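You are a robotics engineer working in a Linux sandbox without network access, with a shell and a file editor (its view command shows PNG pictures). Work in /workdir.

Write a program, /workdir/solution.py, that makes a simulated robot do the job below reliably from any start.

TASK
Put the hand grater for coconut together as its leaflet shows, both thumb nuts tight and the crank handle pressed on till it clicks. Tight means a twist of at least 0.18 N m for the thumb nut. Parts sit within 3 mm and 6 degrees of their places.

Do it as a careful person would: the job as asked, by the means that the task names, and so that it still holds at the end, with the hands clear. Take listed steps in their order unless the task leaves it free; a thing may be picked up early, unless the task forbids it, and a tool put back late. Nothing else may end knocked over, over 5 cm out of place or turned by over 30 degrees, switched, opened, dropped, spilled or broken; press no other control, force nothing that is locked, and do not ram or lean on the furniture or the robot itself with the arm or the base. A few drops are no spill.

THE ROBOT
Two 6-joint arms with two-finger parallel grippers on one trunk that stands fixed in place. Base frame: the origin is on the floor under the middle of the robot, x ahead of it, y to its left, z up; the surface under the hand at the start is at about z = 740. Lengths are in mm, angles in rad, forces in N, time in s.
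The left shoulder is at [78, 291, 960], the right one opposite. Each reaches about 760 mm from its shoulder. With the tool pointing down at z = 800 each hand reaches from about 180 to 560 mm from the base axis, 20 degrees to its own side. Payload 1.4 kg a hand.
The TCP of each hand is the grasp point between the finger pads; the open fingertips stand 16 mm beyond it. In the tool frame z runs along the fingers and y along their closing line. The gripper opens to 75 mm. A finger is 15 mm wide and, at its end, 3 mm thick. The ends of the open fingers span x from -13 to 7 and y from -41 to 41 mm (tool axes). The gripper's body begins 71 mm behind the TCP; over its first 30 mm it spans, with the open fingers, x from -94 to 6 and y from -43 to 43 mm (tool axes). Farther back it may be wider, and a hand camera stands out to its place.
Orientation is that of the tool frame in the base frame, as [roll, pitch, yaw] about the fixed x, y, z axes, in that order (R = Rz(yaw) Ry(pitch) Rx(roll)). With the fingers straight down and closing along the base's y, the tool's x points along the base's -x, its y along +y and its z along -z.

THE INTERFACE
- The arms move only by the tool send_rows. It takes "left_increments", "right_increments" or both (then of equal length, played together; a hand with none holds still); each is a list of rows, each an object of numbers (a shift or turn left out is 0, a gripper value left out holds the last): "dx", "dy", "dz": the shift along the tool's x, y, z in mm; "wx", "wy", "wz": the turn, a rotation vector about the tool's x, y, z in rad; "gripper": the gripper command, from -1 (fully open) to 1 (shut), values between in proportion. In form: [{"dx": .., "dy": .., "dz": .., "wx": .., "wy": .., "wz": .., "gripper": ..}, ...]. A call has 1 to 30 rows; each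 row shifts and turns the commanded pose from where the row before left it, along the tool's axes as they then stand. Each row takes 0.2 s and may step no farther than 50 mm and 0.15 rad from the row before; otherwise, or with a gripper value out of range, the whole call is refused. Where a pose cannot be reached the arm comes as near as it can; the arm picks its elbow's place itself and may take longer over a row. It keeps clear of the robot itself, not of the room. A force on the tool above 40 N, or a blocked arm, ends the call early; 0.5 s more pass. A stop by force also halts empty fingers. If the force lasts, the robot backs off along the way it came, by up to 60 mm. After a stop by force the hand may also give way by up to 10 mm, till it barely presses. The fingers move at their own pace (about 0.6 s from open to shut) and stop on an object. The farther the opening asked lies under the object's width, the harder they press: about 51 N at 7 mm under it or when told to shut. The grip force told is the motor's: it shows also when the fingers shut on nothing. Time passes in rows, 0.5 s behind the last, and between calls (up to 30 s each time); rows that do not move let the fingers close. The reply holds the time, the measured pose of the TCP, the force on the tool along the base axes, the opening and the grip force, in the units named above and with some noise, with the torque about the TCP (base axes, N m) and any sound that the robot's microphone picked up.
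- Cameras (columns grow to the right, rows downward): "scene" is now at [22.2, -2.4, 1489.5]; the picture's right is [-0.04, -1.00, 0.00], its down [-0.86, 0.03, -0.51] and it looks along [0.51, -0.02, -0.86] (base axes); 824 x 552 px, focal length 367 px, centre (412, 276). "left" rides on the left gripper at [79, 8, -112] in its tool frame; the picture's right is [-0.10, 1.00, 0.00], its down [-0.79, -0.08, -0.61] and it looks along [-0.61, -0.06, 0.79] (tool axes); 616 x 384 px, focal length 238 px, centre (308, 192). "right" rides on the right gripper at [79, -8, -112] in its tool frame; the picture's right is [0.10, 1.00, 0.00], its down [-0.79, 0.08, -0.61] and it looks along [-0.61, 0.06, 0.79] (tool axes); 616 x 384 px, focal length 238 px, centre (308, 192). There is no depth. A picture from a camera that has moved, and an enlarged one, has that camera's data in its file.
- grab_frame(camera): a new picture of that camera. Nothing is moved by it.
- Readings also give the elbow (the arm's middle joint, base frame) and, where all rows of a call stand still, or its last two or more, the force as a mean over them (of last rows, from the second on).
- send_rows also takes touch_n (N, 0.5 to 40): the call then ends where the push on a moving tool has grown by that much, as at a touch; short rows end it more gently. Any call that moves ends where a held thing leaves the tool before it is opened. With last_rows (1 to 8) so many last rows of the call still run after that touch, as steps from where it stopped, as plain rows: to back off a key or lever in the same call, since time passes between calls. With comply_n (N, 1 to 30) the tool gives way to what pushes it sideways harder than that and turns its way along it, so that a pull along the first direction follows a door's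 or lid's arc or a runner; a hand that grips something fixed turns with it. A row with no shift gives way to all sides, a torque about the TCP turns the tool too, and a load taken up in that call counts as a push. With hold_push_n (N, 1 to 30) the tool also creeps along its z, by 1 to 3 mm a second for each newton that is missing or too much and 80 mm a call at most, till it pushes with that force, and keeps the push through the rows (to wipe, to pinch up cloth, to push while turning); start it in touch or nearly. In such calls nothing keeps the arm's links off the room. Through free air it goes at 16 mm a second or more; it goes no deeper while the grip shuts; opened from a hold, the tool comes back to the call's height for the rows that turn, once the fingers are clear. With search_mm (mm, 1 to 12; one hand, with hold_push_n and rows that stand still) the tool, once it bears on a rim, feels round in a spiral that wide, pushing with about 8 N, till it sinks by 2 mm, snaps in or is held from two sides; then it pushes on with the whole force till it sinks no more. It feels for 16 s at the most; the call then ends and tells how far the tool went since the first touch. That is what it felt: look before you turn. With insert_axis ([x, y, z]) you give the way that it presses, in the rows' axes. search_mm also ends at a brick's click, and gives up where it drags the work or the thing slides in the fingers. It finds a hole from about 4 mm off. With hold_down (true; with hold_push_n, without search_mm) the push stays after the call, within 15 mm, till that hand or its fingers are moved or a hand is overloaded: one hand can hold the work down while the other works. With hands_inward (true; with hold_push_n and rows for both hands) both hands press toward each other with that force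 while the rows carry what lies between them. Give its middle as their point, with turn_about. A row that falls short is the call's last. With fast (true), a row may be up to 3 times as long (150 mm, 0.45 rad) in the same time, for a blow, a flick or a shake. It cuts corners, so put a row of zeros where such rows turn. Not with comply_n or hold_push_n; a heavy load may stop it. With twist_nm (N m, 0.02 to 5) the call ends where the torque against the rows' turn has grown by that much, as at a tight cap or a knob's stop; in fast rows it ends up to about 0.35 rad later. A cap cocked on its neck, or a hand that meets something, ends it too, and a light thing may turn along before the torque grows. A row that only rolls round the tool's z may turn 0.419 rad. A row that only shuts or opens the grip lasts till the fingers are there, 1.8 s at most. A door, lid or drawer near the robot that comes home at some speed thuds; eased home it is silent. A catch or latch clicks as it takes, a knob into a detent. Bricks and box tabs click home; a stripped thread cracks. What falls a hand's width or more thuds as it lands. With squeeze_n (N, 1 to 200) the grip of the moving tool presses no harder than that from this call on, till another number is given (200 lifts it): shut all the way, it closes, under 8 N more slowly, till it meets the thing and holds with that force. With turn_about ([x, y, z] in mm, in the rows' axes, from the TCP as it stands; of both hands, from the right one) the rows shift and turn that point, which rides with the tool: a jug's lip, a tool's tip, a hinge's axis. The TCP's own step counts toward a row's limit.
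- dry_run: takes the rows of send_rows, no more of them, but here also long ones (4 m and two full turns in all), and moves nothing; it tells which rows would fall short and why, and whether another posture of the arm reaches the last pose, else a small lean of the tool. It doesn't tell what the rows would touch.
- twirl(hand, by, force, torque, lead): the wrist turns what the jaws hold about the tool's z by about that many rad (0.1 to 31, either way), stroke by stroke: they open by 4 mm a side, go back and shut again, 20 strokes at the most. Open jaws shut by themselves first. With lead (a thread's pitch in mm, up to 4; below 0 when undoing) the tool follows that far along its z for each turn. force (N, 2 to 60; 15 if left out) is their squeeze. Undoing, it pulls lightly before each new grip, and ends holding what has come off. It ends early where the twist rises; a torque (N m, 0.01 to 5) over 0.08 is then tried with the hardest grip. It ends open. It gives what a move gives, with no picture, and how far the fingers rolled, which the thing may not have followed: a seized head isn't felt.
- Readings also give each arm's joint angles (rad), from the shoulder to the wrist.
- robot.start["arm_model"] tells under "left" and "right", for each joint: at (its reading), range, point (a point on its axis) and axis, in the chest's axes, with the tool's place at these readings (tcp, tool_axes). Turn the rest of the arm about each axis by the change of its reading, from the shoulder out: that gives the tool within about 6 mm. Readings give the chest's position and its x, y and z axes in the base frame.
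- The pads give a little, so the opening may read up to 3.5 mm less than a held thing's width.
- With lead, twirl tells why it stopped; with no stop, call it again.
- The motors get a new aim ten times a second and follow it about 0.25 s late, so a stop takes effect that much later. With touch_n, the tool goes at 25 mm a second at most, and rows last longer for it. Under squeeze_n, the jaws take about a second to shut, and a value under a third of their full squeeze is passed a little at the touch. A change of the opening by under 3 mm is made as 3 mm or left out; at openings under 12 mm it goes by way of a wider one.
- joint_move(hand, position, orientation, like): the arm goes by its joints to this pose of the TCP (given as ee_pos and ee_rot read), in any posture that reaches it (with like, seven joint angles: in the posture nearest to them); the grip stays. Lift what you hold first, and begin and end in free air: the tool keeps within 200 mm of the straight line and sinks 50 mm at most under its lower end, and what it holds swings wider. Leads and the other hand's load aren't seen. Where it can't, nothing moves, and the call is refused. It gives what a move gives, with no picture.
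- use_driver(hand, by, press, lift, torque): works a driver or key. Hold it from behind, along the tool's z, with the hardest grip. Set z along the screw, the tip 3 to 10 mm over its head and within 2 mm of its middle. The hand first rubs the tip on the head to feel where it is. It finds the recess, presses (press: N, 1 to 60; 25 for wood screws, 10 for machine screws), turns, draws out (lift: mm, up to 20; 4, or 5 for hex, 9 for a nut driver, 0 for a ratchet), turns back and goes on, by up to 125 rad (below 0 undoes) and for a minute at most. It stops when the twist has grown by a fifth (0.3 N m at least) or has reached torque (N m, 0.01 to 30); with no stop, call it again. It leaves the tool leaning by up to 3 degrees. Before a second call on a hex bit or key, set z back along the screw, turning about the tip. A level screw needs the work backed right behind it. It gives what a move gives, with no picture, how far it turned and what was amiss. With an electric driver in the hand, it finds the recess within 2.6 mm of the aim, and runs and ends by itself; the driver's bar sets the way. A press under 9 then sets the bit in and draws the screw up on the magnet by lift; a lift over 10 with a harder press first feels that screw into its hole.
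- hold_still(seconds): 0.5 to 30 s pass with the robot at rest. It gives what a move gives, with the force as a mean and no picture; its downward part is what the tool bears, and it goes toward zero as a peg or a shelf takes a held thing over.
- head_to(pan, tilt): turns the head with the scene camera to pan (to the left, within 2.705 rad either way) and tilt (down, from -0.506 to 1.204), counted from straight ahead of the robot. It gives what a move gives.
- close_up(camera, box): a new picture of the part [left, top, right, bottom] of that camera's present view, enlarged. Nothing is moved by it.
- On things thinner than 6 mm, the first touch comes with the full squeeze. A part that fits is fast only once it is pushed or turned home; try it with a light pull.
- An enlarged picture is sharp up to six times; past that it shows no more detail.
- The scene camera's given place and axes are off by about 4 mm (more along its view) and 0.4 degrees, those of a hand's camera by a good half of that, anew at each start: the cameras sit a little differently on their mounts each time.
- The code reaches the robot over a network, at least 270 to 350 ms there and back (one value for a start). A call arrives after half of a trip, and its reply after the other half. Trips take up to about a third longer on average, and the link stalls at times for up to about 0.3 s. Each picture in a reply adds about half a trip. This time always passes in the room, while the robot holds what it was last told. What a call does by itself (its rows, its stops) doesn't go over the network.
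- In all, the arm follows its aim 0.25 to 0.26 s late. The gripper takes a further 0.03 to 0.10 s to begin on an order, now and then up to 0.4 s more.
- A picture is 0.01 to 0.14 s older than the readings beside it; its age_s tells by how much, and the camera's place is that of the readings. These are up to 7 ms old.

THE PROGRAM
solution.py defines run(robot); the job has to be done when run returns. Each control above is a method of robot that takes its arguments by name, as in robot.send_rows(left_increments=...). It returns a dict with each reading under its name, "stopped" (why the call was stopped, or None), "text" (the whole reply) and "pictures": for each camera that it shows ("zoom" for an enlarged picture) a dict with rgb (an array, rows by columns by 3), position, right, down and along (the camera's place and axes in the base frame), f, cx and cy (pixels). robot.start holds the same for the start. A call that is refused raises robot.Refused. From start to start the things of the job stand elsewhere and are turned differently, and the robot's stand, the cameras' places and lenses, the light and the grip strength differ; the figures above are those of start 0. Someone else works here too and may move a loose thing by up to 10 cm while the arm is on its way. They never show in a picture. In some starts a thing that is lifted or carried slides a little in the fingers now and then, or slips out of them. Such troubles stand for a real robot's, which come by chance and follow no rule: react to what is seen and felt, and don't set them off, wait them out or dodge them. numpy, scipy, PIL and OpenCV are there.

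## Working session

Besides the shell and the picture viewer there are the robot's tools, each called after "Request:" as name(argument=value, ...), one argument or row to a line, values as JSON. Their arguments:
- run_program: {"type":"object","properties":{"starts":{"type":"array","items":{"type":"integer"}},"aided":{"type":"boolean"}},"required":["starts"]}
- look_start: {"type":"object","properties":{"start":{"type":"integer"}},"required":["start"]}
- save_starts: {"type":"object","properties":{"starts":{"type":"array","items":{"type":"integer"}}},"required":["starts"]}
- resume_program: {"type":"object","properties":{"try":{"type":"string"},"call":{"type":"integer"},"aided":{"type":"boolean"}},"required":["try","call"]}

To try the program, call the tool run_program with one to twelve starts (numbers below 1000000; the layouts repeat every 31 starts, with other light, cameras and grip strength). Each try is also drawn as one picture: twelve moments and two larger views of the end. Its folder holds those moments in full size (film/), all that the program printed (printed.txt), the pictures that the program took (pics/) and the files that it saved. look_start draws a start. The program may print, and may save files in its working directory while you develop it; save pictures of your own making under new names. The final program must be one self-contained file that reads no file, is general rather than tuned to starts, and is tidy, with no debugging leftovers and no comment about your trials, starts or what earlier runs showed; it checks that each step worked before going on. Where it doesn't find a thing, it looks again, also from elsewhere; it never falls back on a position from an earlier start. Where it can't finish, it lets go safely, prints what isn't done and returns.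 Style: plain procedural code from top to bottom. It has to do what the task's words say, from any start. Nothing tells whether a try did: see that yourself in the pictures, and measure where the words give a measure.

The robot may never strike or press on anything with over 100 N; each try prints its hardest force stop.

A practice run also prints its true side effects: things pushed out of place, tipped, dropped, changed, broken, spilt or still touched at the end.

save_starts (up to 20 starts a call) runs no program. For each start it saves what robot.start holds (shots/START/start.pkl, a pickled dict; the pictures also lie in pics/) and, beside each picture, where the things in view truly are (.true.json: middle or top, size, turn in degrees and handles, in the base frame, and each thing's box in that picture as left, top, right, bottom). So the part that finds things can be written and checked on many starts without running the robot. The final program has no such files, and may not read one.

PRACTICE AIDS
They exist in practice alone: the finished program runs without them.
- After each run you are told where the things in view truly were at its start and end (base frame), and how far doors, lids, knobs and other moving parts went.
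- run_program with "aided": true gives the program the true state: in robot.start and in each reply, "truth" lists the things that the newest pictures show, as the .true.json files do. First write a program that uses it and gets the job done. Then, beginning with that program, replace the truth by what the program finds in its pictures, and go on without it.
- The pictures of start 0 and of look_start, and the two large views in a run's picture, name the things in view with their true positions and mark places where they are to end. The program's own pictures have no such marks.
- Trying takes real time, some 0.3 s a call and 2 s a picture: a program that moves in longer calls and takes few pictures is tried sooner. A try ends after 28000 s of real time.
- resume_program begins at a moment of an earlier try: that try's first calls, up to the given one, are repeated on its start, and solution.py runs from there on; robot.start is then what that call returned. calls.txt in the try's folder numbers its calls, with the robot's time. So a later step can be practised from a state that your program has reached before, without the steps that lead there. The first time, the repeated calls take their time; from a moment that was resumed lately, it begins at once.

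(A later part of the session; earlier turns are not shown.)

```bash
cd /workdir; cat src/m5_motion.py src/m7_handle.py
```

```text
# ---------------------------------------------------------------- keeping clear

CELL, CORNER, CELLS = 10., np.array([0., -900.]), (100, 180)
CELL_MIDDLES = np.dstack([*(CORNER[:, None, None] + CELL * (np.indices(CELLS) + .5)), np.full(CELLS, TABLE)])
PLATFORM = box(-200, 165, -455, 455, 798, 863)


def cell_of(P):
    index = np.clip((P[..., :2] - CORNER) // CELL, 0, np.array(CELLS) - 1).astype(int)
    return index[..., 0], index[..., 1]


def other(hand):
    return HANDS[1 - HANDS.index(hand)]


def held_by(hand):
    return next((name for name, part in now.parts.items() if part.on == hand), None)


def obstacles(skip=()):
    """The parts that stand about, as shapes with their poses."""
    return [(part.shape, where(name)) for name, part in now.parts.items() if name not in skip and part.on not in HANDS]


def off_platform(P):
    return (P @ PLATFORM.normals.T - PLATFORM.offsets).max(-1)


def room_over_clutter(P):
    """How far points stay over the table, the other things on it and the robot's own platform."""
    return min((P[:, 2] - now.ground[cell_of(P)]).min(), off_platform(P).min())


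def room_for(body, T, things, far=25.):
    """How much room, up to far, a body at T has to the things and to what lies below."""
    P = apply(T, body.dots)
    room, low, high = min(far, room_over_clutter(P)), P.min(0) - far, P.max(0) + far
    for thing, S in things:
        Q = apply(S, thing.dots)
        Q = Q[((Q > low) & (Q < high)).all(1)]
        if len(Q) and room > 0:
            room = min(room, clearance(body.solids, apply(inv(T), Q), room).min(),
                       clearance(thing.solids, apply(inv(S), P), room).min())
    return room


def hand_room(T, opening, things):
    return room_for(gripper_shape(round(opening / 2) * 2), T, things)


# ---------------------------------------------------------------- moving
#
# The program keeps the joint angles that each arm was last ordered to. The joints are springs, so an order
# beyond a touch gives a known push. They also stick, so a fine move ends with a small shake that dies away.

SHAKE = np.outer([0, 1.35, -1.15, .95, -.75, .55, -.35, .15, 0], [.6, 1, -1, 1, 1, 1]) * DEG


def call(name, **args):
    try:
        reply = getattr(now.robot, name)(**args)
    except now.robot.Refused as why:
        raise Trouble(f'{name} was refused: {why}')
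    if 'left_ee_pos' in reply:
        now.reply, now.read = reply, {hand: read_pose(reply, hand) for hand in HANDS}
        now.heard += str(reply.get('heard', ''))
    return reply


def opening_of(hand):
    return now.reply[hand + '_gripper_width']


def grip_value(opening):
    return float(np.clip(1 - opening / 37.6, -1, 1))


def as_row(T):
    return dict(zip(('dx', 'dy', 'dz', 'wx', 'wy', 'wz'), map(float, untwist(T))))


def order_for(hand, T, push=None):
    """The order that brings the tool truly to T, where it pushes with that force."""
    base, errors = arm_errors(hand)
    T = inv(base) @ T
    return joints(T) - errors - now.sag[hand].by + (0 if push is None else wind_up(T, push))


def paced(orders, step=40., turn=.13):
    """Evenly paced orders along a line of them, without its first."""
    poses = [chain(q) for q in orders]
    cost = np.cumsum([0] + [max(d / step, a / turn) + 1e-9 for d, a in map(gap, poses, poses[1:])])
    marks = np.linspace(0, cost[-1], int(cost[-1]) + 2)[1:]
    return list(np.transpose([np.interp(marks, cost, column) for column in np.transpose(orders)]))


def straight(hand, order, step):
    """Orders that take the tool from the last order to a new one on a straight line."""
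    A, B = chain(now.order[hand]), chain(order)
    way = untwist(inv(A) @ B)
    return paced([now.order[hand]] + [joints(A @ twist(way * s)) for s in (.25, .5, .75)] + [order], step)


def play(hand, orders, opening=None, ends_by=None, **options):
    """Send a row for each order, or more for a long step. Tells whether that was ended by the kind of stop that is expected."""
    orders = [now.order[hand]] + [np.clip(q, JOINT_LOW + .008, JOINT_HIGH - .008) for q in orders]
    orders = [q for pair in zip(orders, orders[1:]) for q in paced(pair, 48., .145)]
    for first in range(0, len(orders), 30):
        line = [now.order[hand]] + orders[first:first + 30]
        rows = [as_row(inv(chain(a)) @ chain(b)) for a, b in zip(line, line[1:])]
        if opening is not None and not first:
            rows[0]['gripper'] = grip_value(opening)
        reply = call('send_rows', **{hand + '_increments': rows}, **options)
        now.order[hand] = line[-1]
        if reply['stopped'] or 'out of reach' in reply['text']:
            now.order[hand] = read_joints(hand)
            if ends_by and ends_by in (reply['stopped'] or ''):
                return True
            raise Trouble(f"the {hand} arm stopped: {reply['stopped'] or 'out of reach'}")
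    return False


def slide(hand, T, push=None, step=25.):
    play(hand, straight(hand, order_for(hand, T, push), step))


def ease(hand, T, push=None, step=25., shake=1.):
    """Go straight to a true pose and shake the joints' friction out there."""
    order = order_for(hand, T, push)
    play(hand, straight(hand, order, step)[:-1] + list(order + SHAKE * shake))


def touching(hand):
    """Whether, after a shake, the tool feels more than its load and the joints' friction."""
    force, torque = now.reply[hand + '_ft_force'], now.reply[hand + '_torque']
    return force[2] > 2.5 or norm(force) > 8 or norm(torque) > .2


def ease_in_air(hand, T, step=25.):
    """As ease, where nothing should be touched: what the joints then lack of their order is their sag."""
    ease(hand, T, step=step)
    if not touching(hand):
        sag, order = now.sag[hand], now.order[hand]
        sag.by = sag.by + (read_joints(hand) - order - sag.by) * min(1, .5 + 1.5 * norm(order - sag.at))
        sag.at = order


def set_grip(hand, opening, **options):
    call('send_rows', **{hand + '_increments': [{'gripper': grip_value(opening)}]}, **options)
    if opening == 0 or abs(opening_of(hand) - opening) > 3:
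        call('hold_still', seconds=.5)


def within_reach(hand, T):
    """True joint angles that come near a pose and stay off their limits."""
    base, errors = arm_errors(hand)
    true = joints(inv(base) @ T)
    true[2] = max(true[2], least_bend(hand, true[0]))
    return np.clip(true, JOINT_LOW + np.maximum(errors, 0) + .03, JOINT_HIGH + np.minimum(errors, 0) - .03)


def route(hand, goal):
    """Legs of true poses from here to the goal that keep clear of everything: direct, or over the top."""
    base, things, load, start = arm_errors(hand)[0], obstacles(), held_by(hand), tool(hand)

    def room(T):
        free = hand_room(T, opening_of(hand), things)
        return min(free, room_for(now.parts[load].shape, T @ relative(load), things)) if load else free

    def legs_by(*stops):
        stops = [joints(inv(base) @ start), *stops, joints(inv(base) @ goal)]
        return [[base @ chain(q) for q in np.linspace(a, b, int(np.abs(b - a).max() / .04) + 2)]
                for a, b in zip(stops, stops[1:]) if np.abs(b - a).max() > 1e-3]

    def over(T, height, inward):
        return within_reach(hand, shifted(T, UP * (height - T[2, 3]) + unit((base[:3, 3] - T[:3, 3]) * (1, 1, 0)) * inward))

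    def spare(legs, widening):
        """The room to spare along a way. What is asked for widens with the distance from its ends."""
        return (room(T) - min(20, *[free - 2 + widening * norm(T[:3, 3] - p) for p, free in ends]) for leg in legs for T in leg)

    ends, top = [(T[:3, 3], room(T)) for T in (start, goal)], max(start[2, 3], goal[2, 3])
    ways = [legs_by()] + [legs_by(over(start, top + h, inward), over(goal, top + h, inward))
                          for h in (0, 30, 60, 100, 150, 200) for inward in (0, 35, 70, 150)]
    for widening, legs in product((.15, .04), ways):
        if all(mm >= 0 for mm in spare(legs, widening)):
            return legs
    legs = max(ways, key=lambda legs: min(spare(legs, .04)))
    if min(spare(legs, .04)) < -6:
        raise Trouble(f'no free way for the {hand} hand')
    return legs


def travel(hand, goal):
    """Take the hand to a true pose along a free way."""
    orders = [now.order[hand]]
    for leg in route(hand, goal):
        orders += paced([orders[-1]] + [order_for(hand, T) for T in leg[1:]])
        orders.append(orders[-1])
    now.way_back.pop(hand, None)
    play(hand, orders[1:] or orders)
    if gap(tool(hand), goal)[0] > 45:
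        slide(hand, tool(hand))
        raise Trouble(f'the {hand} hand is held up on its way')


def approach(hand, T):
    """Travel to a pose from which the hand goes on in a straight line, and to which it comes back after a trouble."""
    travel(hand, T)
    now.way_back[hand] = T


def hover(hand, T):
    """Take the hand to a place well over a pose, if there is one; from there it sees whether anything has moved."""
    high = arm_errors(hand)[0] @ chain(within_reach(hand, shifted(T, UP * 70)))
    if high[2, 3] > T[2, 3] + 25 and hand_room(high, opening_of(hand), obstacles()) > 20:
        travel(hand, high)
        return True
    return False


def set_fingers(hand, opening):
    """Open or shut empty fingers: here or, if they might meet something here, farther back."""
    if abs(opening - opening_of(hand)) < 1:
        return
    for back, rise in ((0, 0), (25, 0), (25, 30), (25, 90)):
        T = arm_errors(hand)[0] @ chain(within_reach(hand, shifted(backed(tool(hand), back), UP * rise)))
        if min(hand_room(T, width, obstacles()) for width in np.linspace(opening_of(hand), opening, 3)) > 7:
            break
    if back:
        travel(hand, T)
    set_grip(hand, opening)


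# ---------------------------------------------------------------- looking

def photo(hand, P=None):
    """A view from a hand camera, enlarged round the points P if they leave room for that."""
    if P is not None:
        wide, size = now.lens[hand], now.lens[hand].size
        u = project(wide, apply(inv(camera(hand)), P))
        low, high = np.clip(u.min(0) - 18, 0, size), np.clip(u.max(0) + 18, 0, size * (1, .78))
        half = size / 2 * max(.33, ((high - low) / size).max())
        if half[0] < .4 * size[0]:
            middle = np.clip((low + high) / 2, half, size - half)
            box_px = [int(v) for v in np.r_[middle - half, middle + half]]
            return as_view(hand, call('close_up', camera=hand, box=box_px)['pictures']['zoom'])
    return as_view(hand, call('grab_frame', camera=hand)['pictures'][hand])


def leeway(name):
    """How a part may have shifted unnoticed."""
    on = now.parts[name].on
    if on == 'table':
        return [flat_spread(where(name), 4, .06)]
    if on in HANDS:
        return [grip_spread(relative(name), 1.5, .04), grip_spread(relative(name), 5, .15)]
    if name == 'pan':
        return [flat_spread(where(name), 1.5, .02) if now.pan_is_flat else spread((2.5, 2.5, .7), (.025, .01, .03))]
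    return [spread(2.5, .03)]


def fitted(name):
    return bool(now.fits.get(name) and now.fits[name].good)


def was_seen(name):
    """Whether the last look found a part. The hopper, once it is over the frame, hides it and stands for it."""
    return fitted(name) or name == 'frame' and fitted('hopper') and now.parts['hopper'].on != 'table'


def look(hand, *names, at=None):
    """Measure the named parts, and the others in view with them. Tells whether all named ones were found."""
    if at is None and names:
        at = np.concatenate([apply(where(n), now.parts[n].shape.corners) for n in names])
    view = photo(hand, at)
    order = sorted(now.parts, key=lambda n: (n != 'frame', -np.ptp(now.parts[n].shape.corners, axis=0).prod()))
    if held_by(hand):
        doubt_more(held_by(hand), grip_spread(relative(held_by(hand)), .15, .004))
    now.fits = {n: measure(view, n, leeway(n) if n in names else ()) for n in order if now.parts[n].on != other(hand)}
    now.view = view
    return all(map(was_seen, names))


def must_see(hand, *names, at=None):
    if not look(hand, *names, at=at):
        now.lost |= {n for n in names if not was_seen(n)}
        now.lenience = min(now.lenience + .02, .1)
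        raise Trouble(f"the {hand} camera does not find the {' and '.join(now.lost)}")
# ---------------------------------------------------------------- picking up and letting go

EMPTY = 1.  # shut fingers read less than this opening


def park(hand):
    """Draw a hand back to its own side."""
    side = 1 if hand == 'left' else -1
    goal = ARM_BASE[hand] @ chain([side * .9, -.1, 1.75, 1.4, 0, 0])
    if gap(tool(hand), goal)[0] > 60:
        travel(hand, goal)


def clear_of(name, T, width):
    """How far back from the tool pose T, at which they hold a part, the fingers are clear of it."""
    body = [(now.parts[name].shape, where(name))]
    return next((back for back in range(20, 60, 4) if hand_room(backed(T, back), max(width - 4, 0), body) > 8), 60)


def reach_for(hand, name, grip):
    """Bring the open fingers round a part; before they come near it, look and correct till they are in line."""
    def ahead(back):
        return backed(where(name) @ grip.T, back)

    back = mouth = clear_of(name, ahead(0), grip.width)
    park(other(hand))
    set_fingers(hand, grip.opening)
    if hover(hand, ahead(max(AHEAD, mouth + 10))):
        must_see(hand, name)
    now.failed.append((hand, ahead(0)))
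    approach(hand, ahead(max(AHEAD, mouth + 10)))
    must_see(hand, name)
    for _ in range(5):
        ease_in_air(hand, ahead(back))
        must_see(hand, name)
        off = untwist(inv(tool(hand)) @ ahead(mouth))
        say('reach', mouth, off[:3], off[3:] / DEG)
        back = mouth + 20 * touching(hand)
        if back == mouth and abs(off[1]) < (grip.opening - grip.width) / 6 and norm(off[:3]) < 6:
            break
    if back == mouth:
        ease(hand, ahead(0), step=12., shake=.6)
    if touching(hand) and gap(tool(hand), ahead(0))[0] > 7:
        raise Trouble(f'the {hand} hand meets something on its way to the {name}')


def pick(hand, name, grip):
    reach_for(hand, name, grip)
    T = twist(untwist(inv(tool(hand)) @ where(name) @ grip.T) * (1, 0, 1, 0, 1, 0)) @ inv(grip.T)
    set_grip(hand, 0, squeeze_n=200)
    if not max(grip.width - 4.5, EMPTY) < opening_of(hand) < grip.width + 3:
        raise Trouble(f'the fingers did not close well on the {name}')
    now.grip[hand], now.picked_at[hand], now.bare_sag[hand] = grip, tool(hand), Bag(**vars(now.sag[hand]))
    note(name, hand, T, grip_spread(T, 1.5, .035))
    under_platform = off_platform(apply(where(name), now.parts[name].shape.dots) + UP * 35).min() < 6
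    now.way_back[hand] = shifted(tool(hand), (90, 0, 12) if under_platform else UP * 35)
    if under_platform:
        slide(hand, shifted(tool(hand), UP * 12), step=8.)
    slide(hand, now.way_back[hand], step=15.)
    must_see(hand, name)
    now.failed.pop()


def let_go(hand, on):
    """Stop pushing, open the fingers and draw back; the part is then noted on the table or the frame."""
    name, T = held_by(hand), tool(hand)
    note(name, on, inv(where(on)) @ where(name), spread(1.5, .03))
    back = clear_of(name, T, now.grip[hand].width)
    now.way_back[hand] = backed(T, back if back > 34 and joint_room(hand, backed(T, back)) > .02 else 34)
    slide(hand, T)
    set_grip(hand, now.grip[hand].loose)
    now.sag[hand] = now.bare_sag[hand]
    slide(hand, now.way_back.pop(hand), step=10.)


def aim(hand, goal, shift=0):
    """The tool's pose that brings its part to the goal, which is told on the frame or the table."""
    return shifted(where(goal.on) @ goal.pose, shift) @ inv(relative(held_by(hand)))


def miss(name, goal):
    """Where a part is, in the axes of its goal's carrier: its shift from the goal and its turn."""
    T = inv(where(goal.on)) @ where(name)
    return T[:3, 3] - goal.pose[:3, 3], rotvec(T[:3, :3] @ goal.pose[:3, :3].T)


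def put_down(hand, goal):
    """Set the held part down on the table."""
    name = held_by(hand)
    approach(hand, aim(hand, goal, goal.above))
    look(hand, name)
    ease_in_air(hand, aim(hand, goal, UP * 8), step=12.)
    look(hand, name)
    ease(hand, aim(hand, goal), -UP * 2.5, step=6.)
    look(hand, name)
    let_go(hand, 'table')
    T = shifted(goal.pose, (where(name)[:3, 3] - goal.pose[:3, 3]) * (1, 1, 0))
    note(name, 'table', T, flat_spread(T, 60, .3))
    absorb(slope(lambda: inv(tool(hand)) @ where(name), [hand, name]), inv(spread(2.5, .04)), np.zeros(6))


def move(name, plan):
    """Take a part to another place on the table."""
    say('MOVE', name, plan.hand, round(plan.cost, 2), untwist(plan.grip.T), level(plan.goal.T))
    if held_by(plan.hand) != name:
        pick(plan.hand, name, plan.grip)
    put_down(plan.hand, plan.goal)
    must_see(plan.hand, name)


def move_aside(name, keep_clear):
    plan = set_down_plan(name, spots(name, keep_clear))
    if not plan:
        raise Trouble(f'there is no other place for the {name}')
    move(name, plan)


def cells_near(P, mm):
    return norm(CELL_MIDDLES[..., :2] - P[:2], axis=-1) < mm


def make_way(name, planner):
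    """Where the planner finds nothing for a part: move another that is in the way, or else allow narrower margins."""
    for blocker in [n for n, part in now.parts.items() if part.on == 'table' and n not in (name, 'frame')]:
        part, home = now.parts[blocker], now.parts[blocker].pose
        part.pose = shifted(home, (2000, 0, 0))
        helps = planner()
        part.pose = home
        if helps:
            return move_aside(blocker, cells_near(where(blocker)[:3, 3], 70) | cells_near(where(name)[:3, 3], 130))
    near = cells_near(where(name)[:3, 3], 130) | cells_near(where('frame')[:3, 3], 230)
    now.ground = np.where(near, cv2.erode(now.ground, np.ones((3, 3))), now.ground)
    now.daring = min(now.daring + .2, 1)


def move_for(name, goals):
    """A plan that sets a part down, or up, on its way to one of the goals; or None."""
    usual = OUTLINES[kind_of(name)][0]
    return relay(name, goals, usual) or lies_as(name) is not usual and (relay(name, goals) or turn_up(name))


def fetch(name, goals):
    """Have a part in hand for one of the goals. Where no grip suits both ends, set it down elsewhere first."""
    for _ in range(5):
        plan = choose(name, goals())
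        if plan:
            say('PLAN', name, plan.hand, round(plan.cost, 2), untwist(plan.grip.T), untwist(plan.goal.pose))
            if held_by(plan.hand) != name:
                pick(plan.hand, name, plan.grip)
            return plan
        plan = move_for(name, goals())
        if plan:
            move(name, plan)
        else:
            make_way(name, lambda: choose(name, goals()) or move_for(name, goals()))
    raise Trouble(f'no grip takes the {name} to its place')


# ---------------------------------------------------------------- putting a part into a fit

def toward(goal):
    return where(goal.on)[:3, :3] @ goal.way


def left_to_go(name, goal):
    return -miss(name, goal)[0] @ goal.way


def mouth_of(name, goal):
    """How far before its goal a part begins to come near what is there."""
    things = [(now.parts[n].shape, where(n)) for n in now.parts if n == 'frame' or now.parts[n].on == 'frame']
    T = where(goal.on) @ goal.pose
    return next((back for back in np.arange(goal.far, 0, -1.)
                 if room_for(now.parts[name].shape, shifted(T, -toward(goal) * back), things, 8.) < 6), 0)


def line_up(hand, goal, back, mm, deg):
    """Hold the part that far before its goal, and look and correct till it is in line."""
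    name = held_by(hand)
    for tries in range(7):
        ease_in_air(hand, aim(hand, goal, -toward(goal) * back), step=15.)
        must_see(hand, name, goal.on)
        off, turned = miss(name, goal)
        say('line up', off, turned / DEG)
        if max(norm(np.cross(off, goal.way)) / mm, norm(turned) / (deg * DEG)) < 1 + .15 * tries:
            break


def advance(hand, goal, back, push):
    """Ease the part on till it is that far before its goal, pushing so hard. Tells by how much it fell short."""
    name = held_by(hand)
    ease(hand, aim(hand, goal, -toward(goal) * back), toward(goal) * push, step=8.)
    doubt_more(name, grip_spread(relative(name), .3, .012))
    must_see(hand, name, goal.on)
    say('advance', back, push, miss(name, goal)[0], miss(name, goal)[1] / DEG)
    return left_to_go(name, goal) - back


def stir(hand, goal):
    """Press a part that has caught lightly on, and feel round for the way in. Friction makes the spiral narrower."""
    way = toward(goal)
    T = aim(hand, goal, way * (2 - left_to_go(held_by(hand), goal)))
    across = unit(np.cross(way, (1, 1, 1)))
    play(hand, [order_for(hand, shifted(T, rot(way * .66 * k) @ across * (3.5 + .18 * k)), way) for k in range(29)])


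def work_in(hand, goal, back, pushes, near):
    """Bring the part that far before its goal, with these pushes in turn. Tells whether it got there."""
    for tries, push in enumerate(pushes):
        if tries == 1:
            stir(hand, goal)
        short = advance(hand, goal, back, push)
        if short < -3.5 - 3 * bool(back) or norm(np.cross(miss(held_by(hand), goal)[0], goal.way)) > 6:
            return False
        if short < near:
            return True
    return False


def peek(hand, goal):
    """A wide part hides its place, so look at that from one side first."""
    places = [shifted(aim(hand, goal, goal.above) @ pose((0, side, 0)), UP * 20) for side in (130, -130)]
    for T in sorted(places, key=lambda T: gap(T, tool(hand))[0]):
        T = arm_errors(hand)[0] @ chain(within_reach(hand, T))
        if min(hand_room(T, 75, obstacles()), room_for(SHAPES['hopper'], T @ relative('hopper'), obstacles())) > 12:
            travel(hand, T)
            must_see(hand, 'hopper', 'frame')
            if fitted('frame'):
                return
    now.lost.add('frame')
    raise Trouble(f'the {hand} camera does not find the frame')


def put_in(hand, goal, mm, deg, pushes=(1.5, 3, 5, 8), near=1.2):
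    """Carry the held part to a fit and put it in.

    Where it catches, draw it back and line it up anew, also a little nearer or farther: the camera judges that worst.
    """
    name = held_by(hand)
    if name == 'hopper':
        peek(hand, goal)
    approach(hand, aim(hand, goal, goal.above))
    ease_in_air(hand, aim(hand, goal, goal.above))
    must_see(hand, name, goal.on)
    mouth = mouth_of(name, goal)
    sight = goal.pose[:3, 3] - (inv(where(goal.on)) @ camera(hand))[:3, 3]
    farther = unit(sight - goal.way * (sight @ goal.way))
    say('mouth', mouth)
    for aside in (0, 1.5, -1.5, 0, 3, -3):
        mark = Bag(**{**vars(goal), 'pose': shifted(goal.pose, farther * aside)})
        line_up(hand, mark, mouth, mm, deg)
        if (all(work_in(hand, mark, back, (0, 1, 2.5), 3) for back in np.arange(mouth - 11, 4, -25))
                and work_in(hand, mark, 0, pushes, near)):
            return
        slide(hand, shifted(tool(hand), toward(goal) * (left_to_go(name, goal) - mouth - 2)), step=10.)
    raise Trouble(f'the {name} does not go in')
```

```bash
cd /workdir; cat src/m6_plan.py src/m9_run.py
```

```text
# ---------------------------------------------------------------- choosing hands and grips

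def grips_at(point, closing, width, opening, tilts=range(-60, 61, 10), down=(0, 0, -1), cost=0., beyond=0., aside=2., fits=True, slack=10.):
    """Grips that close on a point of a part along a line, either way round, tilted about that line.

    A grip that does not fit is only good for moving the part about on the table. To let go, the fingers open by slack.
    """
    found = []
    for y in (np.array(closing, float), -np.array(closing, float)):
        for tilt in tilts:
            z = rot(y * tilt * DEG) @ down
            found.append(Bag(T=axes(np.cross(y, z), y, z, point) @ pose((aside, 0, -beyond)), width=width, opening=opening,
                             cost=cost + (tilt / 60) ** 2, fits=fits, loose=width + slack))
    return found


def spins(axis, step):
    return [pose(w=np.array(axis) * a * DEG) for a in range(0, 360, step)]


def spun(grips, turns):
    return [Bag(**{**vars(grip), 'T': S @ grip.T}) for S in turns for grip in grips]


HALF_TURNS = spins(UP, 180)
GRIPS = dict(
    pan=spun(sum([grips_at((x, 63.7, 29), (0, 1, 0), 2.6, 16, tilts=range(-40, 41, 10), cost=abs(x) / 80, slack=30)
                  for x in (0, 22, -22)]
                 + [grips_at((46.7, y, 27), (1, 0, 0), 2.6, 16, cost=.5, slack=16) for y in (0, 46, -46)], []), HALF_TURNS),
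    block=spun(grips_at((0, 14, 33), (1, 0, 0), 23, 42)
               + grips_at((0, 12, 11), (1, 0, 0), 23, 42, (-50, -40, -20, 0, 20, 40, 50), UP, 2., fits=False)
               + grips_at((-10, 0, 24), (0, 1, 0), 40, 56, (-130, -110, -90, -70, -50, -40, 40, 50, 90), cost=1., beyond=8, fits=False)
               + grips_at((-10, 0, 14), (0, 1, 0), 40, 56, (-50, -40, 40, 50), UP, 2., 8, fits=False)
               + sum([grips_at((-6, y, 22), UP, 44, 60, range(-40, 41, 20), (1, 0, 0), 1., 4, fits=False) for y in (13, -13)], [])
               + grips_at((0, 12, 24), (1, 0, 0), 23, 42, (-110, -90, -70, 70, 90, 110), fits=False), HALF_TURNS)
    + grips_at((0, 0, 26), (0, 1, 0), 40, 58, cost=1., aside=5.5, fits=False),
    roller=spun(grips_at((2, 0, 0), (0, 1, 0), 46, 62, tilts=range(-45, 46, 15)), spins((1, 0, 0), 15)),
    hopper=grips_at((0, 0, 36), (0, 1, 0), 56, 75) + grips_at((0, 0, 36), (1, 0, 0), 66, 75, cost=.3),
    nut=spun(grips_at((0, 0, 21), (0, 1, 0), 26, 42, tilts=range(-45, 46, 15)), spins(UP, 15)[:12])
    + spun(grips_at((0, 0, 21), (0, 1, 0), 26, 40, range(-130, 131, 10), cost=1., beyond=10, aside=1., fits=False),
           [pose(w=UP * turn * DEG) for turn in (0, 15, -15)])
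    + spun(grips_at((0, 0, 13.8), UP, 27.6, 42, [0], (1, 0, 0), 2., 10, 1., False), spins(UP, 15))
    + spun(grips_at((0, 0, 5), (0, 1, 0), 15.6, 32, (-50, -40, -20, 0, 20, 40, 50), UP, 1., 13, 1., False), spins(UP, 30)[:6]),
    crank=sum([grips_at((21.7, 0, -28), (1, 0, 0), 6.6, 26, range(-40, 41, 10), (0, s, 0), beyond=8)
               + grips_at((21.7, 0, -28), (1, 0, 0), 6.6, 26, (-55, -45, -35, 35, 45, 55), (0, s, 0), 1., 13, fits=False)
               + grips_at((9, 0, 0), (0, 0, 1), 26.2, 44, range(-60, 61, 15), (0, s, 0), 1., 10, fits=False)
               + grips_at((12.5, 0, 0), (1, 0, 0), 25, 44, range(-60, 61, 15), (0, s, 0), 1., 10, fits=False)
               + grips_at((50, 0, -55), (0, 0, 1), 20.4, 40, range(-45, 46, 15), (0, s, 0), 1., 10, fits=False) for s in (1, -1)], []),
    pusher=spun(grips_at((0, 0, 73), (0, 1, 0), 30, 48, tilts=range(-60, 61, 15)), spins(UP, 15)[:12])
    + spun(grips_at((0, 0, 73), (0, 1, 0), 30, 48, (-85, 85), fits=False), spins(UP, 90)[:2]),
    frame=spun(sum([grips_at((60, y, 112), (1, 0, 0), 16, 36) for y in (-50, 50)], []), HALF_TURNS))
AHEAD = 45.


def backed(T, d):
    return T @ pose((0, 0, -d))


def pick_poses(T):
    """The poses that a pick with the tool at T goes through."""
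    return [T, backed(T, AHEAD / 2), backed(T, AHEAD), shifted(T, UP * 35)]


def strain(hand, stacks, push=None):
    """A cost for how near the joints come to their limits in these poses; endless if too near."""
    room = np.min([joint_room(hand, T, push) for T in stacks], 0)
    return np.where(room > .04 - .025 * now.daring, 1.5 * np.exp(-np.abs(room) / .12), np.inf)


def crowding(poses, opening, things):
    """A cost for how near the gripper comes to things in these poses; endless if too near."""
    least = np.inf
    for T in poses:
        least = min(least, hand_room(T, opening, things))
        if least < 1.5 - 3 * now.daring:
            return np.inf
    return 1.5 * np.exp(-least / 3)


def blindness(hand, T, opening, name, S, things):
    """A cost for how little the camera sees of a part at S when the tool is at T; endless if too little."""
    back = inv(T @ mount(hand))
    covers = [(finger_solids(opening), inv(mount(hand)), 1.5)] + [(thing.solids, back @ R, .3) for thing, R in things]
    count = len(edge_points(now.lens[hand], SHAPES[kind_of(name)], back @ S, covers).u)
    return 8 * np.exp(-count / 12) if count > 15 else np.inf


def bad_luck(hand, T):
    """A cost for each time that a try with the tool near T has failed."""
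    return .8 * sum(hand == tried and gap(T, S) @ np.array([1, 100]) < 50 for tried, S in now.failed)


def put_poses(goal, grip):
    T = goal.T @ grip.T
    return [T, shifted(T, goal.above / 2), backed(T, 30)]


def over_table(T, grip):
    """Whether the gripper stays over the table when it takes a part at T with that grip."""
    return apply(T @ grip.T, gripper_shape(grip.opening).corners)[:, 2].min() > TABLE + 2.5


def take_costs(hand, take):
    """What it costs in strain and lean to pick with the tool at each of a stack of poses."""
    corners = apply(take, np.array([(x, s * y, z) for s in (1, -1) for x, y, z in (
        (109., 29, -96), (109, 29, -139), (-98, 34, -215), (-97, 46, -61), (12, 46, -61))]))
    room = np.minimum(corners[..., 2] - TABLE, off_platform(corners)).min(-1)
    return np.where(room < 2, np.inf, strain(hand, pick_poses(take)) + 1 + take[..., 2, 2] + 2 * np.exp(-np.abs(room) / 12))


def put_costs(grips, goals, hands):
    """What it costs in strain and lean to put a part down: for each hand, goal and grip."""
    put = np.array([goal.T for goal in goals])[:, None] @ np.array([grip.T for grip in grips])
    above = np.array([goal.above for goal in goals])[:, None]
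    costs = np.array([strain(hand, [put, shifted(put, above), backed(put, 30)]) for hand in hands])
    if goals[0].push:
        costs += [strain(hand, [put], -unit(above) * goals[0].push) for hand in hands]
    own = [grip.cost if grip.fits or goals[0].on == 'table' else np.inf for grip in grips]
    return costs + 1 + put[..., 2, 2] + own + np.array([[goal.cost] for goal in goals])


def choose(name, goals, start=None, patience=300):
    """The best hand, grip and goal to take a part from its pose, or from start, to one of the goals, or None."""
    hands, grips, things, best = HANDS, GRIPS[kind_of(name)], obstacles([name]), None
    at_start, checks, holder = {}, 0, now.parts[name].on
    if not goals:
        return None
    if holder in HANDS and start is None:
        hands, grips, at_start = [holder], [Bag(**{**vars(now.grip[holder]), 'T': inv(relative(name))})], {0: 0}
    start = where(name) if start is None else start
    take = start @ np.array([grip.T for grip in grips])
    costs = put_costs(grips, goals, hands) + (0 if at_start else np.array([take_costs(hand, take) for hand in hands])[:, None])
    costs += np.array([[bad_luck(hand, T) for T in take] for hand in hands])[:, None]
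    for index in np.argsort(costs, axis=None):
        h, k, g = np.unravel_index(index, costs.shape)
        if costs[h, k, g] >= (best.cost - .15 if best else np.inf) or checks > patience:
            break
        if g not in at_start:
            at_start[g] = crowding(pick_poses(take[g])[:3], grips[g].opening, things + [(now.parts[name].shape, start)])
        cost = costs[h, k, g] + at_start[g]
        if cost < (best.cost if best else np.inf):
            checks += 1
            cost += crowding(put_poses(goals[k], grips[g]), grips[g].loose, things)
            if cost < np.inf and goals[k].on != 'table':
                cost += blindness(hands[h], goals[k].T @ grips[g].T, grips[g].width, name, goals[k].T, things)
            if cost < (best.cost if best else np.inf):
                best = Bag(hand=hands[h], grip=grips[g], goal=goals[k], cost=cost)
    return best


def goal_on(on, T, above, cost=0., push=0.):
    """A place for a part on the frame or the table, and where it is brought first, in that carrier's axes."""
    S = where(on)
    return Bag(on=on, pose=T, T=S @ T, above=S[:3, :3] @ above, way=-unit(np.array(above, float)), far=norm(above),
               cost=cost, push=push)


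def footprint(body, T, grow=0):
    """The cells under a body at T."""
    cells = np.zeros(CELLS, np.uint8)
    corners = (apply(T, body.corners)[:, 1::-1] - CORNER[::-1]) / CELL - .5
    cv2.fillConvexPoly(cells, cv2.convexHull(np.int32(corners * 16)), 1, shift=4)
    return cv2.dilate(cells, np.ones((2 * grow + 1,) * 2)) > 0


def elbow_room(things, keep_clear):
    """For each cell, how far off the table's edge, the clutter, the things and the cells to keep clear are."""
    free = (now.ground <= TABLE) & ~np.any([footprint(*thing) for thing in things] + [~now.table | keep_clear], 0)
    return cv2.distanceTransform(np.uint8(free), cv2.DIST_L2, 5) * CELL


def lies_as(name):
    """The way of lying that is nearest to how a part lies, or lay before it was picked up."""
    on = now.parts[name].on
    T = now.picked_at[on] @ relative(name) if on in HANDS else where(name)
    return max(OUTLINES[kind_of(name)], key=lambda sort: rot(sort.rest)[2] @ T[2, :3])


def spots(name, keep_clear=False, sort=None):
    """Places on the table for a part, off the cells to keep clear."""
    body, sort, found = now.parts[name].shape, sort or lies_as(name), []
    room = elbow_room(obstacles([name]), keep_clear)
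    start, middle = resting(kind_of(name), sort), apply(where(name), sort.core) * (1, 1, 0)
    places = np.stack(np.meshgrid(np.arange(200, 700, 20), np.arange(-700, 701, 20), [0]), -1).reshape(-1, 3)
    places = places[(room[cell_of(places)] > 20) & (np.hypot(places[:, 0] - 60, np.abs(places[:, 1]) - 300) < 560)]
    for turn in spins(UP, 20):
        least = room[cell_of(apply(turn @ start, body.dots[::3]) + places[:, None])].min(1)
        found += [goal_on('table', shifted(turn @ start, p), UP * 30, 4 * np.exp(-free / 20) + norm(p - middle) / 500)
                  for p, free in zip(places, least) if free > 0]
    return found


def set_down_plan(name, places):
    """The best plan to set a part down on one of the cheapest places, or a few others, at which it has room."""
    places, things = sorted(places, key=lambda place: place.cost), obstacles([name])
    return choose(name, [place for place in places[:150] + places[150::1 + len(places) // 150]
                         if room_for(now.parts[name].shape, shifted(place.T, UP * 12), things, 10.) > 7])


def relay(name, goals, sort=None):
    """A plan that sets a part down where it can be taken anew for one of the goals, or None."""
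    grips, things = GRIPS[kind_of(name)], obstacles([name])
    G, places = np.array([grip.T for grip in grips]), goals and spots(name, sort=sort)
    if not places:
        return None
    S, costs = min(places, key=lambda place: place.cost).T, put_costs(grips, goals, HANDS)
    ends = np.full((len(HANDS), len(grips)), np.inf)
    for h, g in zip(*np.nonzero(np.isfinite(costs.min(1)) & [over_table(S, grip) for grip in grips])):
        for k in np.argsort(costs[h, :, g])[:12 if goals[0].on == 'table' else 3]:
            if ends[h, g] == np.inf > costs[h, k, g]:
                ends[h, g] = costs[h, k, g] + crowding(put_poses(goals[k], grips[g]), grips[g].loose, things)
    useful = np.argsort(ends.min(0))[:24]
    take = np.array([place.T for place in places])[:, None] @ G[useful]
    again = np.min([take_costs(hand, take) + ends[h, useful] for h, hand in enumerate(HANDS)], (0, 2))
    for place, cost in zip(places, again):
        place.cost += cost
    places = [place for place in places if place.cost < np.inf]
    for _ in range(12):
        plan = set_down_plan(name, places)
        if not plan or choose(name, goals, start=plan.goal.T):
            return plan
        places = [place for place in places if gap(place.T, plan.goal.T) @ np.array([1, 80]) > 60]
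    return None


def turn_up(name):
    """A plan that lays a tipped part down so that it can be set upright from there, or else tips over one that is upside down."""
    first, *tipped = OUTLINES[kind_of(name)]
    upright = sorted(spots(name, sort=first), key=lambda place: place.cost)[:2000:23]
    plan = next(filter(None, (relay(name, upright, sort) for sort in tipped[:2])), None)
    leaning = Bag(core=first.core, rest=np.array([0, 112, 0]) * DEG)
    return plan or where(name)[2, 2] < -.9 and set_down_plan(name, spots(name, sort=leaning))
# ---------------------------------------------------------------- after a trouble

def put_back(hand):
    """Lower what a hand holds, in whatever pose, to where it was picked up."""
    name = held_by(hand)
    approach(hand, shifted(now.picked_at[hand], UP * 35))
    ease(hand, shifted(now.picked_at[hand], UP * 2), step=6., shake=.5)
    now.grip[hand] = Bag(width=opening_of(hand), loose=opening_of(hand) + 14)
    let_go(hand, 'table')
    now.lost.add(name)


def draw_back(hand):
    """Bring a hand out of wherever it is, and see whether and how it still holds its part."""
    name = held_by(hand)
    if name:
        call('hold_still', seconds=.8)
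        doubt_more(name, grip_spread(relative(name), 3, .08))
        now.lost.discard(name)
        if opening_of(hand) < EMPTY:
            note(name, 'table', where(name), spread(1, .01))
            now.sag[hand] = now.bare_sag[hand]
            now.lost.add(name)
    if hand in now.way_back:
        if not held_by(hand):
            slide(hand, tool(hand))
            if now.reply[hand + '_grasp_force'] > 3:
                set_grip(hand, opening_of(hand) + 14)
        slide(hand, now.way_back.pop(hand), step=12.)
    if held_by(hand) and not look(hand, name):
        put_back(hand)


def find_frame(places):
    """Look for a frame that has been moved; what is on it has gone along."""
    riders = {name: now.parts.pop(name) for name in list(now.parts) if now.parts[name].on == 'frame'}
    before = now.parts.pop('frame')
    try:
        for hand, T in places:
            look_from(hand, T)
            look(hand)
            if spot(now.view, 'frame', OUTLINES['frame']):
                for rider in riders.values():
                    rider.pose = HALF_TURNS[int(where('frame')[:3, 0] @ before.pose[:3, 0] < 0)] @ rider.pose
                return
    finally:
        now.parts = {'frame': before, **riders, **now.parts}
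    raise Trouble('the frame cannot be found')


def find_again(name):
    """Look for a lost part from high up: first where it was, then all around."""
    near = where(name)[:3, 3]
    in_air = now.parts[name].on == 'table' and apply(where(name), now.parts[name].shape.corners)[:, 2].min() > TABLE + 6
    places = sorted(viewpoints(), key=lambda place: -seen_well(*place, near) + norm(place[1][:3, 3] - near) / 1000)
    for hand, T in places[:0 if in_air else 2 if now.parts[name].on == 'table' else 5]:
        look_from(hand, T)
        if look(hand, name):
            return
    if name == 'frame':
        return find_frame(places[:6])
    del now.parts[name]
    survey(near=near)


def recover(afresh):
    for hand in HANDS:
        draw_back(hand)
        if afresh and held_by(hand):
            now.failed.append((hand, now.picked_at[hand]))
            put_back(hand)
    while now.lost:
        find_again(now.lost.pop())
    survey()


def persist(step, name):
    """Do a step; after a trouble, learn anew how things stand and try again, every third time with a new grip."""
    now.daring = now.lenience = 0.
    for tries in range(8):
        try:
            if tries:
                recover(tries % 3 == 0)
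            return step(name)
        except (Trouble, ValueError) as why:
            print(f'{name}: {why}')
            say('TROUBLE', name, why, '' if isinstance(why, Trouble) else __import__('traceback').format_exc())
    raise Trouble(f'the {name} could not be fitted')


def finish():
    """Set down what is still held, and take the hands away."""
    for hand in HANDS:
        try:
            draw_back(hand)
            if held_by(hand):
                plan = set_down_plan(held_by(hand), spots(held_by(hand)))
                if plan:
                    put_down(hand, plan.goal)
            park(hand)
        except Trouble as why:
            print(why)


# ---------------------------------------------------------------- the job

def find_parts(_):
    first = [(hand, viewpoint(hand, *place)) for hand in HANDS for place in ((25, 0, 0), (30, 1, 95), (25, 1, -95), (-20, 1, 0))]
    map_table(survey(first))


STEPS = [('parts', find_parts),
         ('pan', fit_pan),
         ('frame', bring_frame),
         ('block 1', lambda name: seat(name, block_goals)),
         ('block 2', lambda name: seat(name, block_goals)),
         ('frame', bring_frame),
         ('roller', fit_roller),
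         ('hopper', lambda name: seat(name, hopper_goals, .5, 3.)),
         ('nut 1', fit_nut),
         ('nut 2', fit_nut),
         ('crank', fit_crank),
         ('pusher', lambda name: seat(name, pusher_goals))]


def run(robot):
    begin(robot)
    to_do = list(STEPS)
    try:
        while to_do:
            name, step = to_do[0]
            persist(step, name)
            say('DONE', name)
            to_do.pop(0)
    except Exception as why:
        print(why)
        say('GIVE UP', __import__('traceback').format_exc())
    finish()
    print('Not done: ' + ', '.join(name for name, _ in to_do) if to_do else 'The grater is put together.')
```

```bash
cd /workdir; dev/d.sh 050.68 0 400 "TROUBLE\|PLAN\|DONE\|MOVE\|STROKES\|GIVE" | cut -c1-200 | tail -32; echo; dev/d.sh 050.71 0 400 "TROUBLE\|PLAN\|DONE\|MOVE\|STROKES\|GIVE" | cut -c1-200 | tail -24; echo; dev/d.sh 050.79 0 400 "TROUBLE\|PLAN\|DONE\|MOVE\|STROKES\|GIVE" | cut -c1-200 | tail -24; cat dev/d.sh
```

```text
#!/bin/bash
# usage: d.sh RUN [from-call] [max lines] [keep-pattern] : compact debug log (default: only say() lines and failed looks)
r=${1%%.*}; s=${1#*.}; [ "$s" = "$1" ] && s="*"; f=$(ls -d runs/$(printf %03d $r)_start$s | head -1)/dbg.txt
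sed -E "s/ (left|right) joints allow.*//; s/send_rows \{'(left|right)_increments': ([0-9]+)/rows \1 \2/; s/ +/ /g; s/\[ /[/g; s/ \]/]/g" $f | awk -F'[][|]' -v n=${2:-0} '($2=="" || $2+0>=n || $0 !~ /^\[/)' | grep -E "${4:-.}" | { if [ -z "$4" ]; then grep -vE "\] (rows .*g [0-9.-]+ ?$|hold_still \{[^}]*\} ?$|look .*ok=True)"; else cat; fi; } | cut -c1-220 | head -${3:-50}ls: cannot access 'runs/040_start68': No such file or directory
sed: can't read /dbg.txt: No such file or directory
ls: cannot access 'runs/040_start71': No such file or directory
sed: can't read /dbg.txt: No such file or directory
ls: cannot access 'runs/040_start79': No such file or directory
sed: can't read /dbg.txt: No such file or directory
```

```bash
cd /workdir; for s in 68 71 79; do dev/d.sh 50.$s 0 400 "TROUBLE|PLAN|DONE|MOVE|STROKES|GIVE" | cut -c1-170 | tail -22; echo; done
```

```text
[333|550] DONE frame
[333|550] PLAN roller left 2.08 [0.07 0. -0.52 0. 2.88 0.] [0. 0. 100. 0. 0. 3.14]
[363|607] DONE roller
[363|607] PLAN hopper left 0.47 [1.97 0. 35.65 3.13 0. -0.27] [0. 0. 128. 0. 0. 0.]
[394|659] DONE hopper
[394|659] PLAN nut 1 right 1.31 [-1.87 -0.5 20.48 -0.38 2.86 0.05] [-60. -55. 137. 0. 0. -1.05]
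[419|705] STROKES left 280 170 [-4.27 0. 28.39 0. 2.79 0.]
[482|936] DONE nut 1
[482|936] PLAN nut 2 right 2.0 [0.5 -1.87 20.48 -2.35 1.81 0.31] [60. 55. 137. -0. -0. -2.62]
[488|950] TROUBLE nut 2 the right camera does not find the nut 2 
[494|962] PLAN nut 2 right 2.78 [0.5 -1.87 20.48 -2.35 1.81 0.31] [60. 55. 137. -0. -0. -2.62]
[499|973] TROUBLE nut 2 the right camera does not find the nut 2 
[505|985] PLAN nut 2 right 2.87 [-1. 1. 19.59 0.91 2.21 -0.38] [60. 55. 137. 0. 0. -0.26]
[568|1118] STROKES left 290 140 [-5.23 0. 27.56 0. 2.62 0.]
[590|1206] TROUBLE nut 2 the fingers did not close well on the nut 2 
[593|1211] STROKES left 290 140 [-5.23 0. 27.56 0. 2.62 0.]
[597|1215] TROUBLE nut 2 the left camera does not find the nut 2 
[701|1405] TROUBLE nut 2 the nut 2 cannot be found 
[773|1560] TROUBLE nut 2 the nut 2 cannot be found 
[850|1722] TROUBLE nut 2 the nut 2 cannot be found 
[929|1886] TROUBLE nut 2 the nut 2 cannot be found 
[929|1886] GIVE UP Traceback (most recent call last):

[273|484] DONE hopper
[273|484] PLAN nut 1 right 1.14 [-0. -2. 21. 2.22 -2.22 -0.] [60. 55. 137. 0. 0. -0.52]
[298|538] STROKES left 310 170 [-6.03 0. 26.58 0. 2.44 0.]
[352|760] DONE nut 1
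[352|760] PLAN nut 2 right 2.63 [-1. 1. 19.59 0.91 2.21 -0.38] [-60. -55. 137. 0. 0. -0.]
[382|824] STROKES right 375 300 [-5.23 0. 27.56 0. 2.62 0.]
[412|924] TROUBLE nut 2 the fingers did not close well on the nut 2 
[414|928] STROKES right 375 300 [-5.23 0. 27.56 0. 2.62 0.]
[417|931] TROUBLE nut 2 the right camera does not find the nut 2 
[453|1006] MOVE nut 2 right 3.95 [-0. -5.39 -6.87 -0.27 -0.27 -1.55] [504.32 125.71 2.79]
[456|1042] TROUBLE nut 2 the right camera does not find the nut 2 
[460|1053] MOVE nut 2 right 3.94 [-0. -5.39 -6.87 -0.27 -0.27 -1.55] [504.32 125.71 2.79]
[463|1067] TROUBLE nut 2 the right camera does not find the nut 2 
[467|1078] MOVE nut 2 right 3.94 [-0. -5.39 -6.87 -0.27 -0.27 -1.55] [504.32 125.71 2.79]
[470|1092] TROUBLE nut 2 the right camera does not find the nut 2 
[474|1104] MOVE nut 2 right 3.94 [-0. -5.39 -6.87 -0.27 -0.27 -1.55] [504.32 125.71 2.79]
[477|1118] TROUBLE nut 2 the right camera does not find the nut 2 
[481|1129] MOVE nut 2 right 3.94 [-0. -5.39 -6.87 -0.27 -0.27 -1.55] [504.32 125.71 2.79]
[484|1144] TROUBLE nut 2 the right camera does not find the nut 2 
[488|1155] MOVE nut 2 right 3.94 [-0. -5.39 -6.87 -0.27 -0.27 -1.55] [504.32 125.71 2.79]
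[491|1170] TROUBLE nut 2 the right camera does not find the nut 2 
[491|1170] GIVE UP Traceback (most recent call last):

[204|350] DONE block 1
[204|350] PLAN block 2 right 1.9 [-0. -12.12 32.32 2.03 2.03 -0.36] [60. 0. 82. 0. 0. 0.]
[235|408] DONE block 2
[235|408] DONE frame
[235|408] PLAN roller right 3.15 [3.93 0. -0.52 3.11 0. -0.41] [0. 0. 100. 0. 0. 3.14]
[263|458] DONE roller
[263|458] PLAN hopper left 1.86 [0. 1.53 34.71 1.82 1.82 -0.66] [0. 0. 128. 0. 0. 0.]
[269|472] TROUBLE hopper the left camera does not find the hopper 
[285|501] PLAN hopper right 0.68 [-1.88 0. 35.32 0. 2.79 0.] [0. 0. 128. 0. 0. 0.]
[313|553] DONE hopper
[313|553] PLAN nut 1 right 1.02 [0.52 -1.93 21. 2.49 -1.91 0.] [60. 55. 137. 0. 0. -0.52]
[326|578] TROUBLE nut 1 the right arm stopped: stopped in row 17 (right hand): the held thing left the tool; the commanded pose is now the measured one 
[338|596] MOVE pusher right 1.05 [1.73 1. 73. 3.03 0.81 0.] [280. 0. -1.75]
[361|666] MOVE nut 1 right 2.56 [-3.04 -1.75 -7.56 -0.09 0.34 0.52] [387.22 -250.73 -2.44]
[383|711] TROUBLE nut 1 no grip takes the nut 1 to its place 
[383|711] TROUBLE nut 1 no grip takes the nut 1 to its place 
[383|711] TROUBLE nut 1 no grip takes the nut 1 to its place 
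[383|711] TROUBLE nut 1 no grip takes the nut 1 to its place 
[383|711] TROUBLE nut 1 no grip takes the nut 1 to its place 
[383|711] TROUBLE nut 1 no grip takes the nut 1 to its place 
[383|711] TROUBLE nut 1 no grip takes the nut 1 to its place 
[383|711] GIVE UP Traceback (most recent call last):
```

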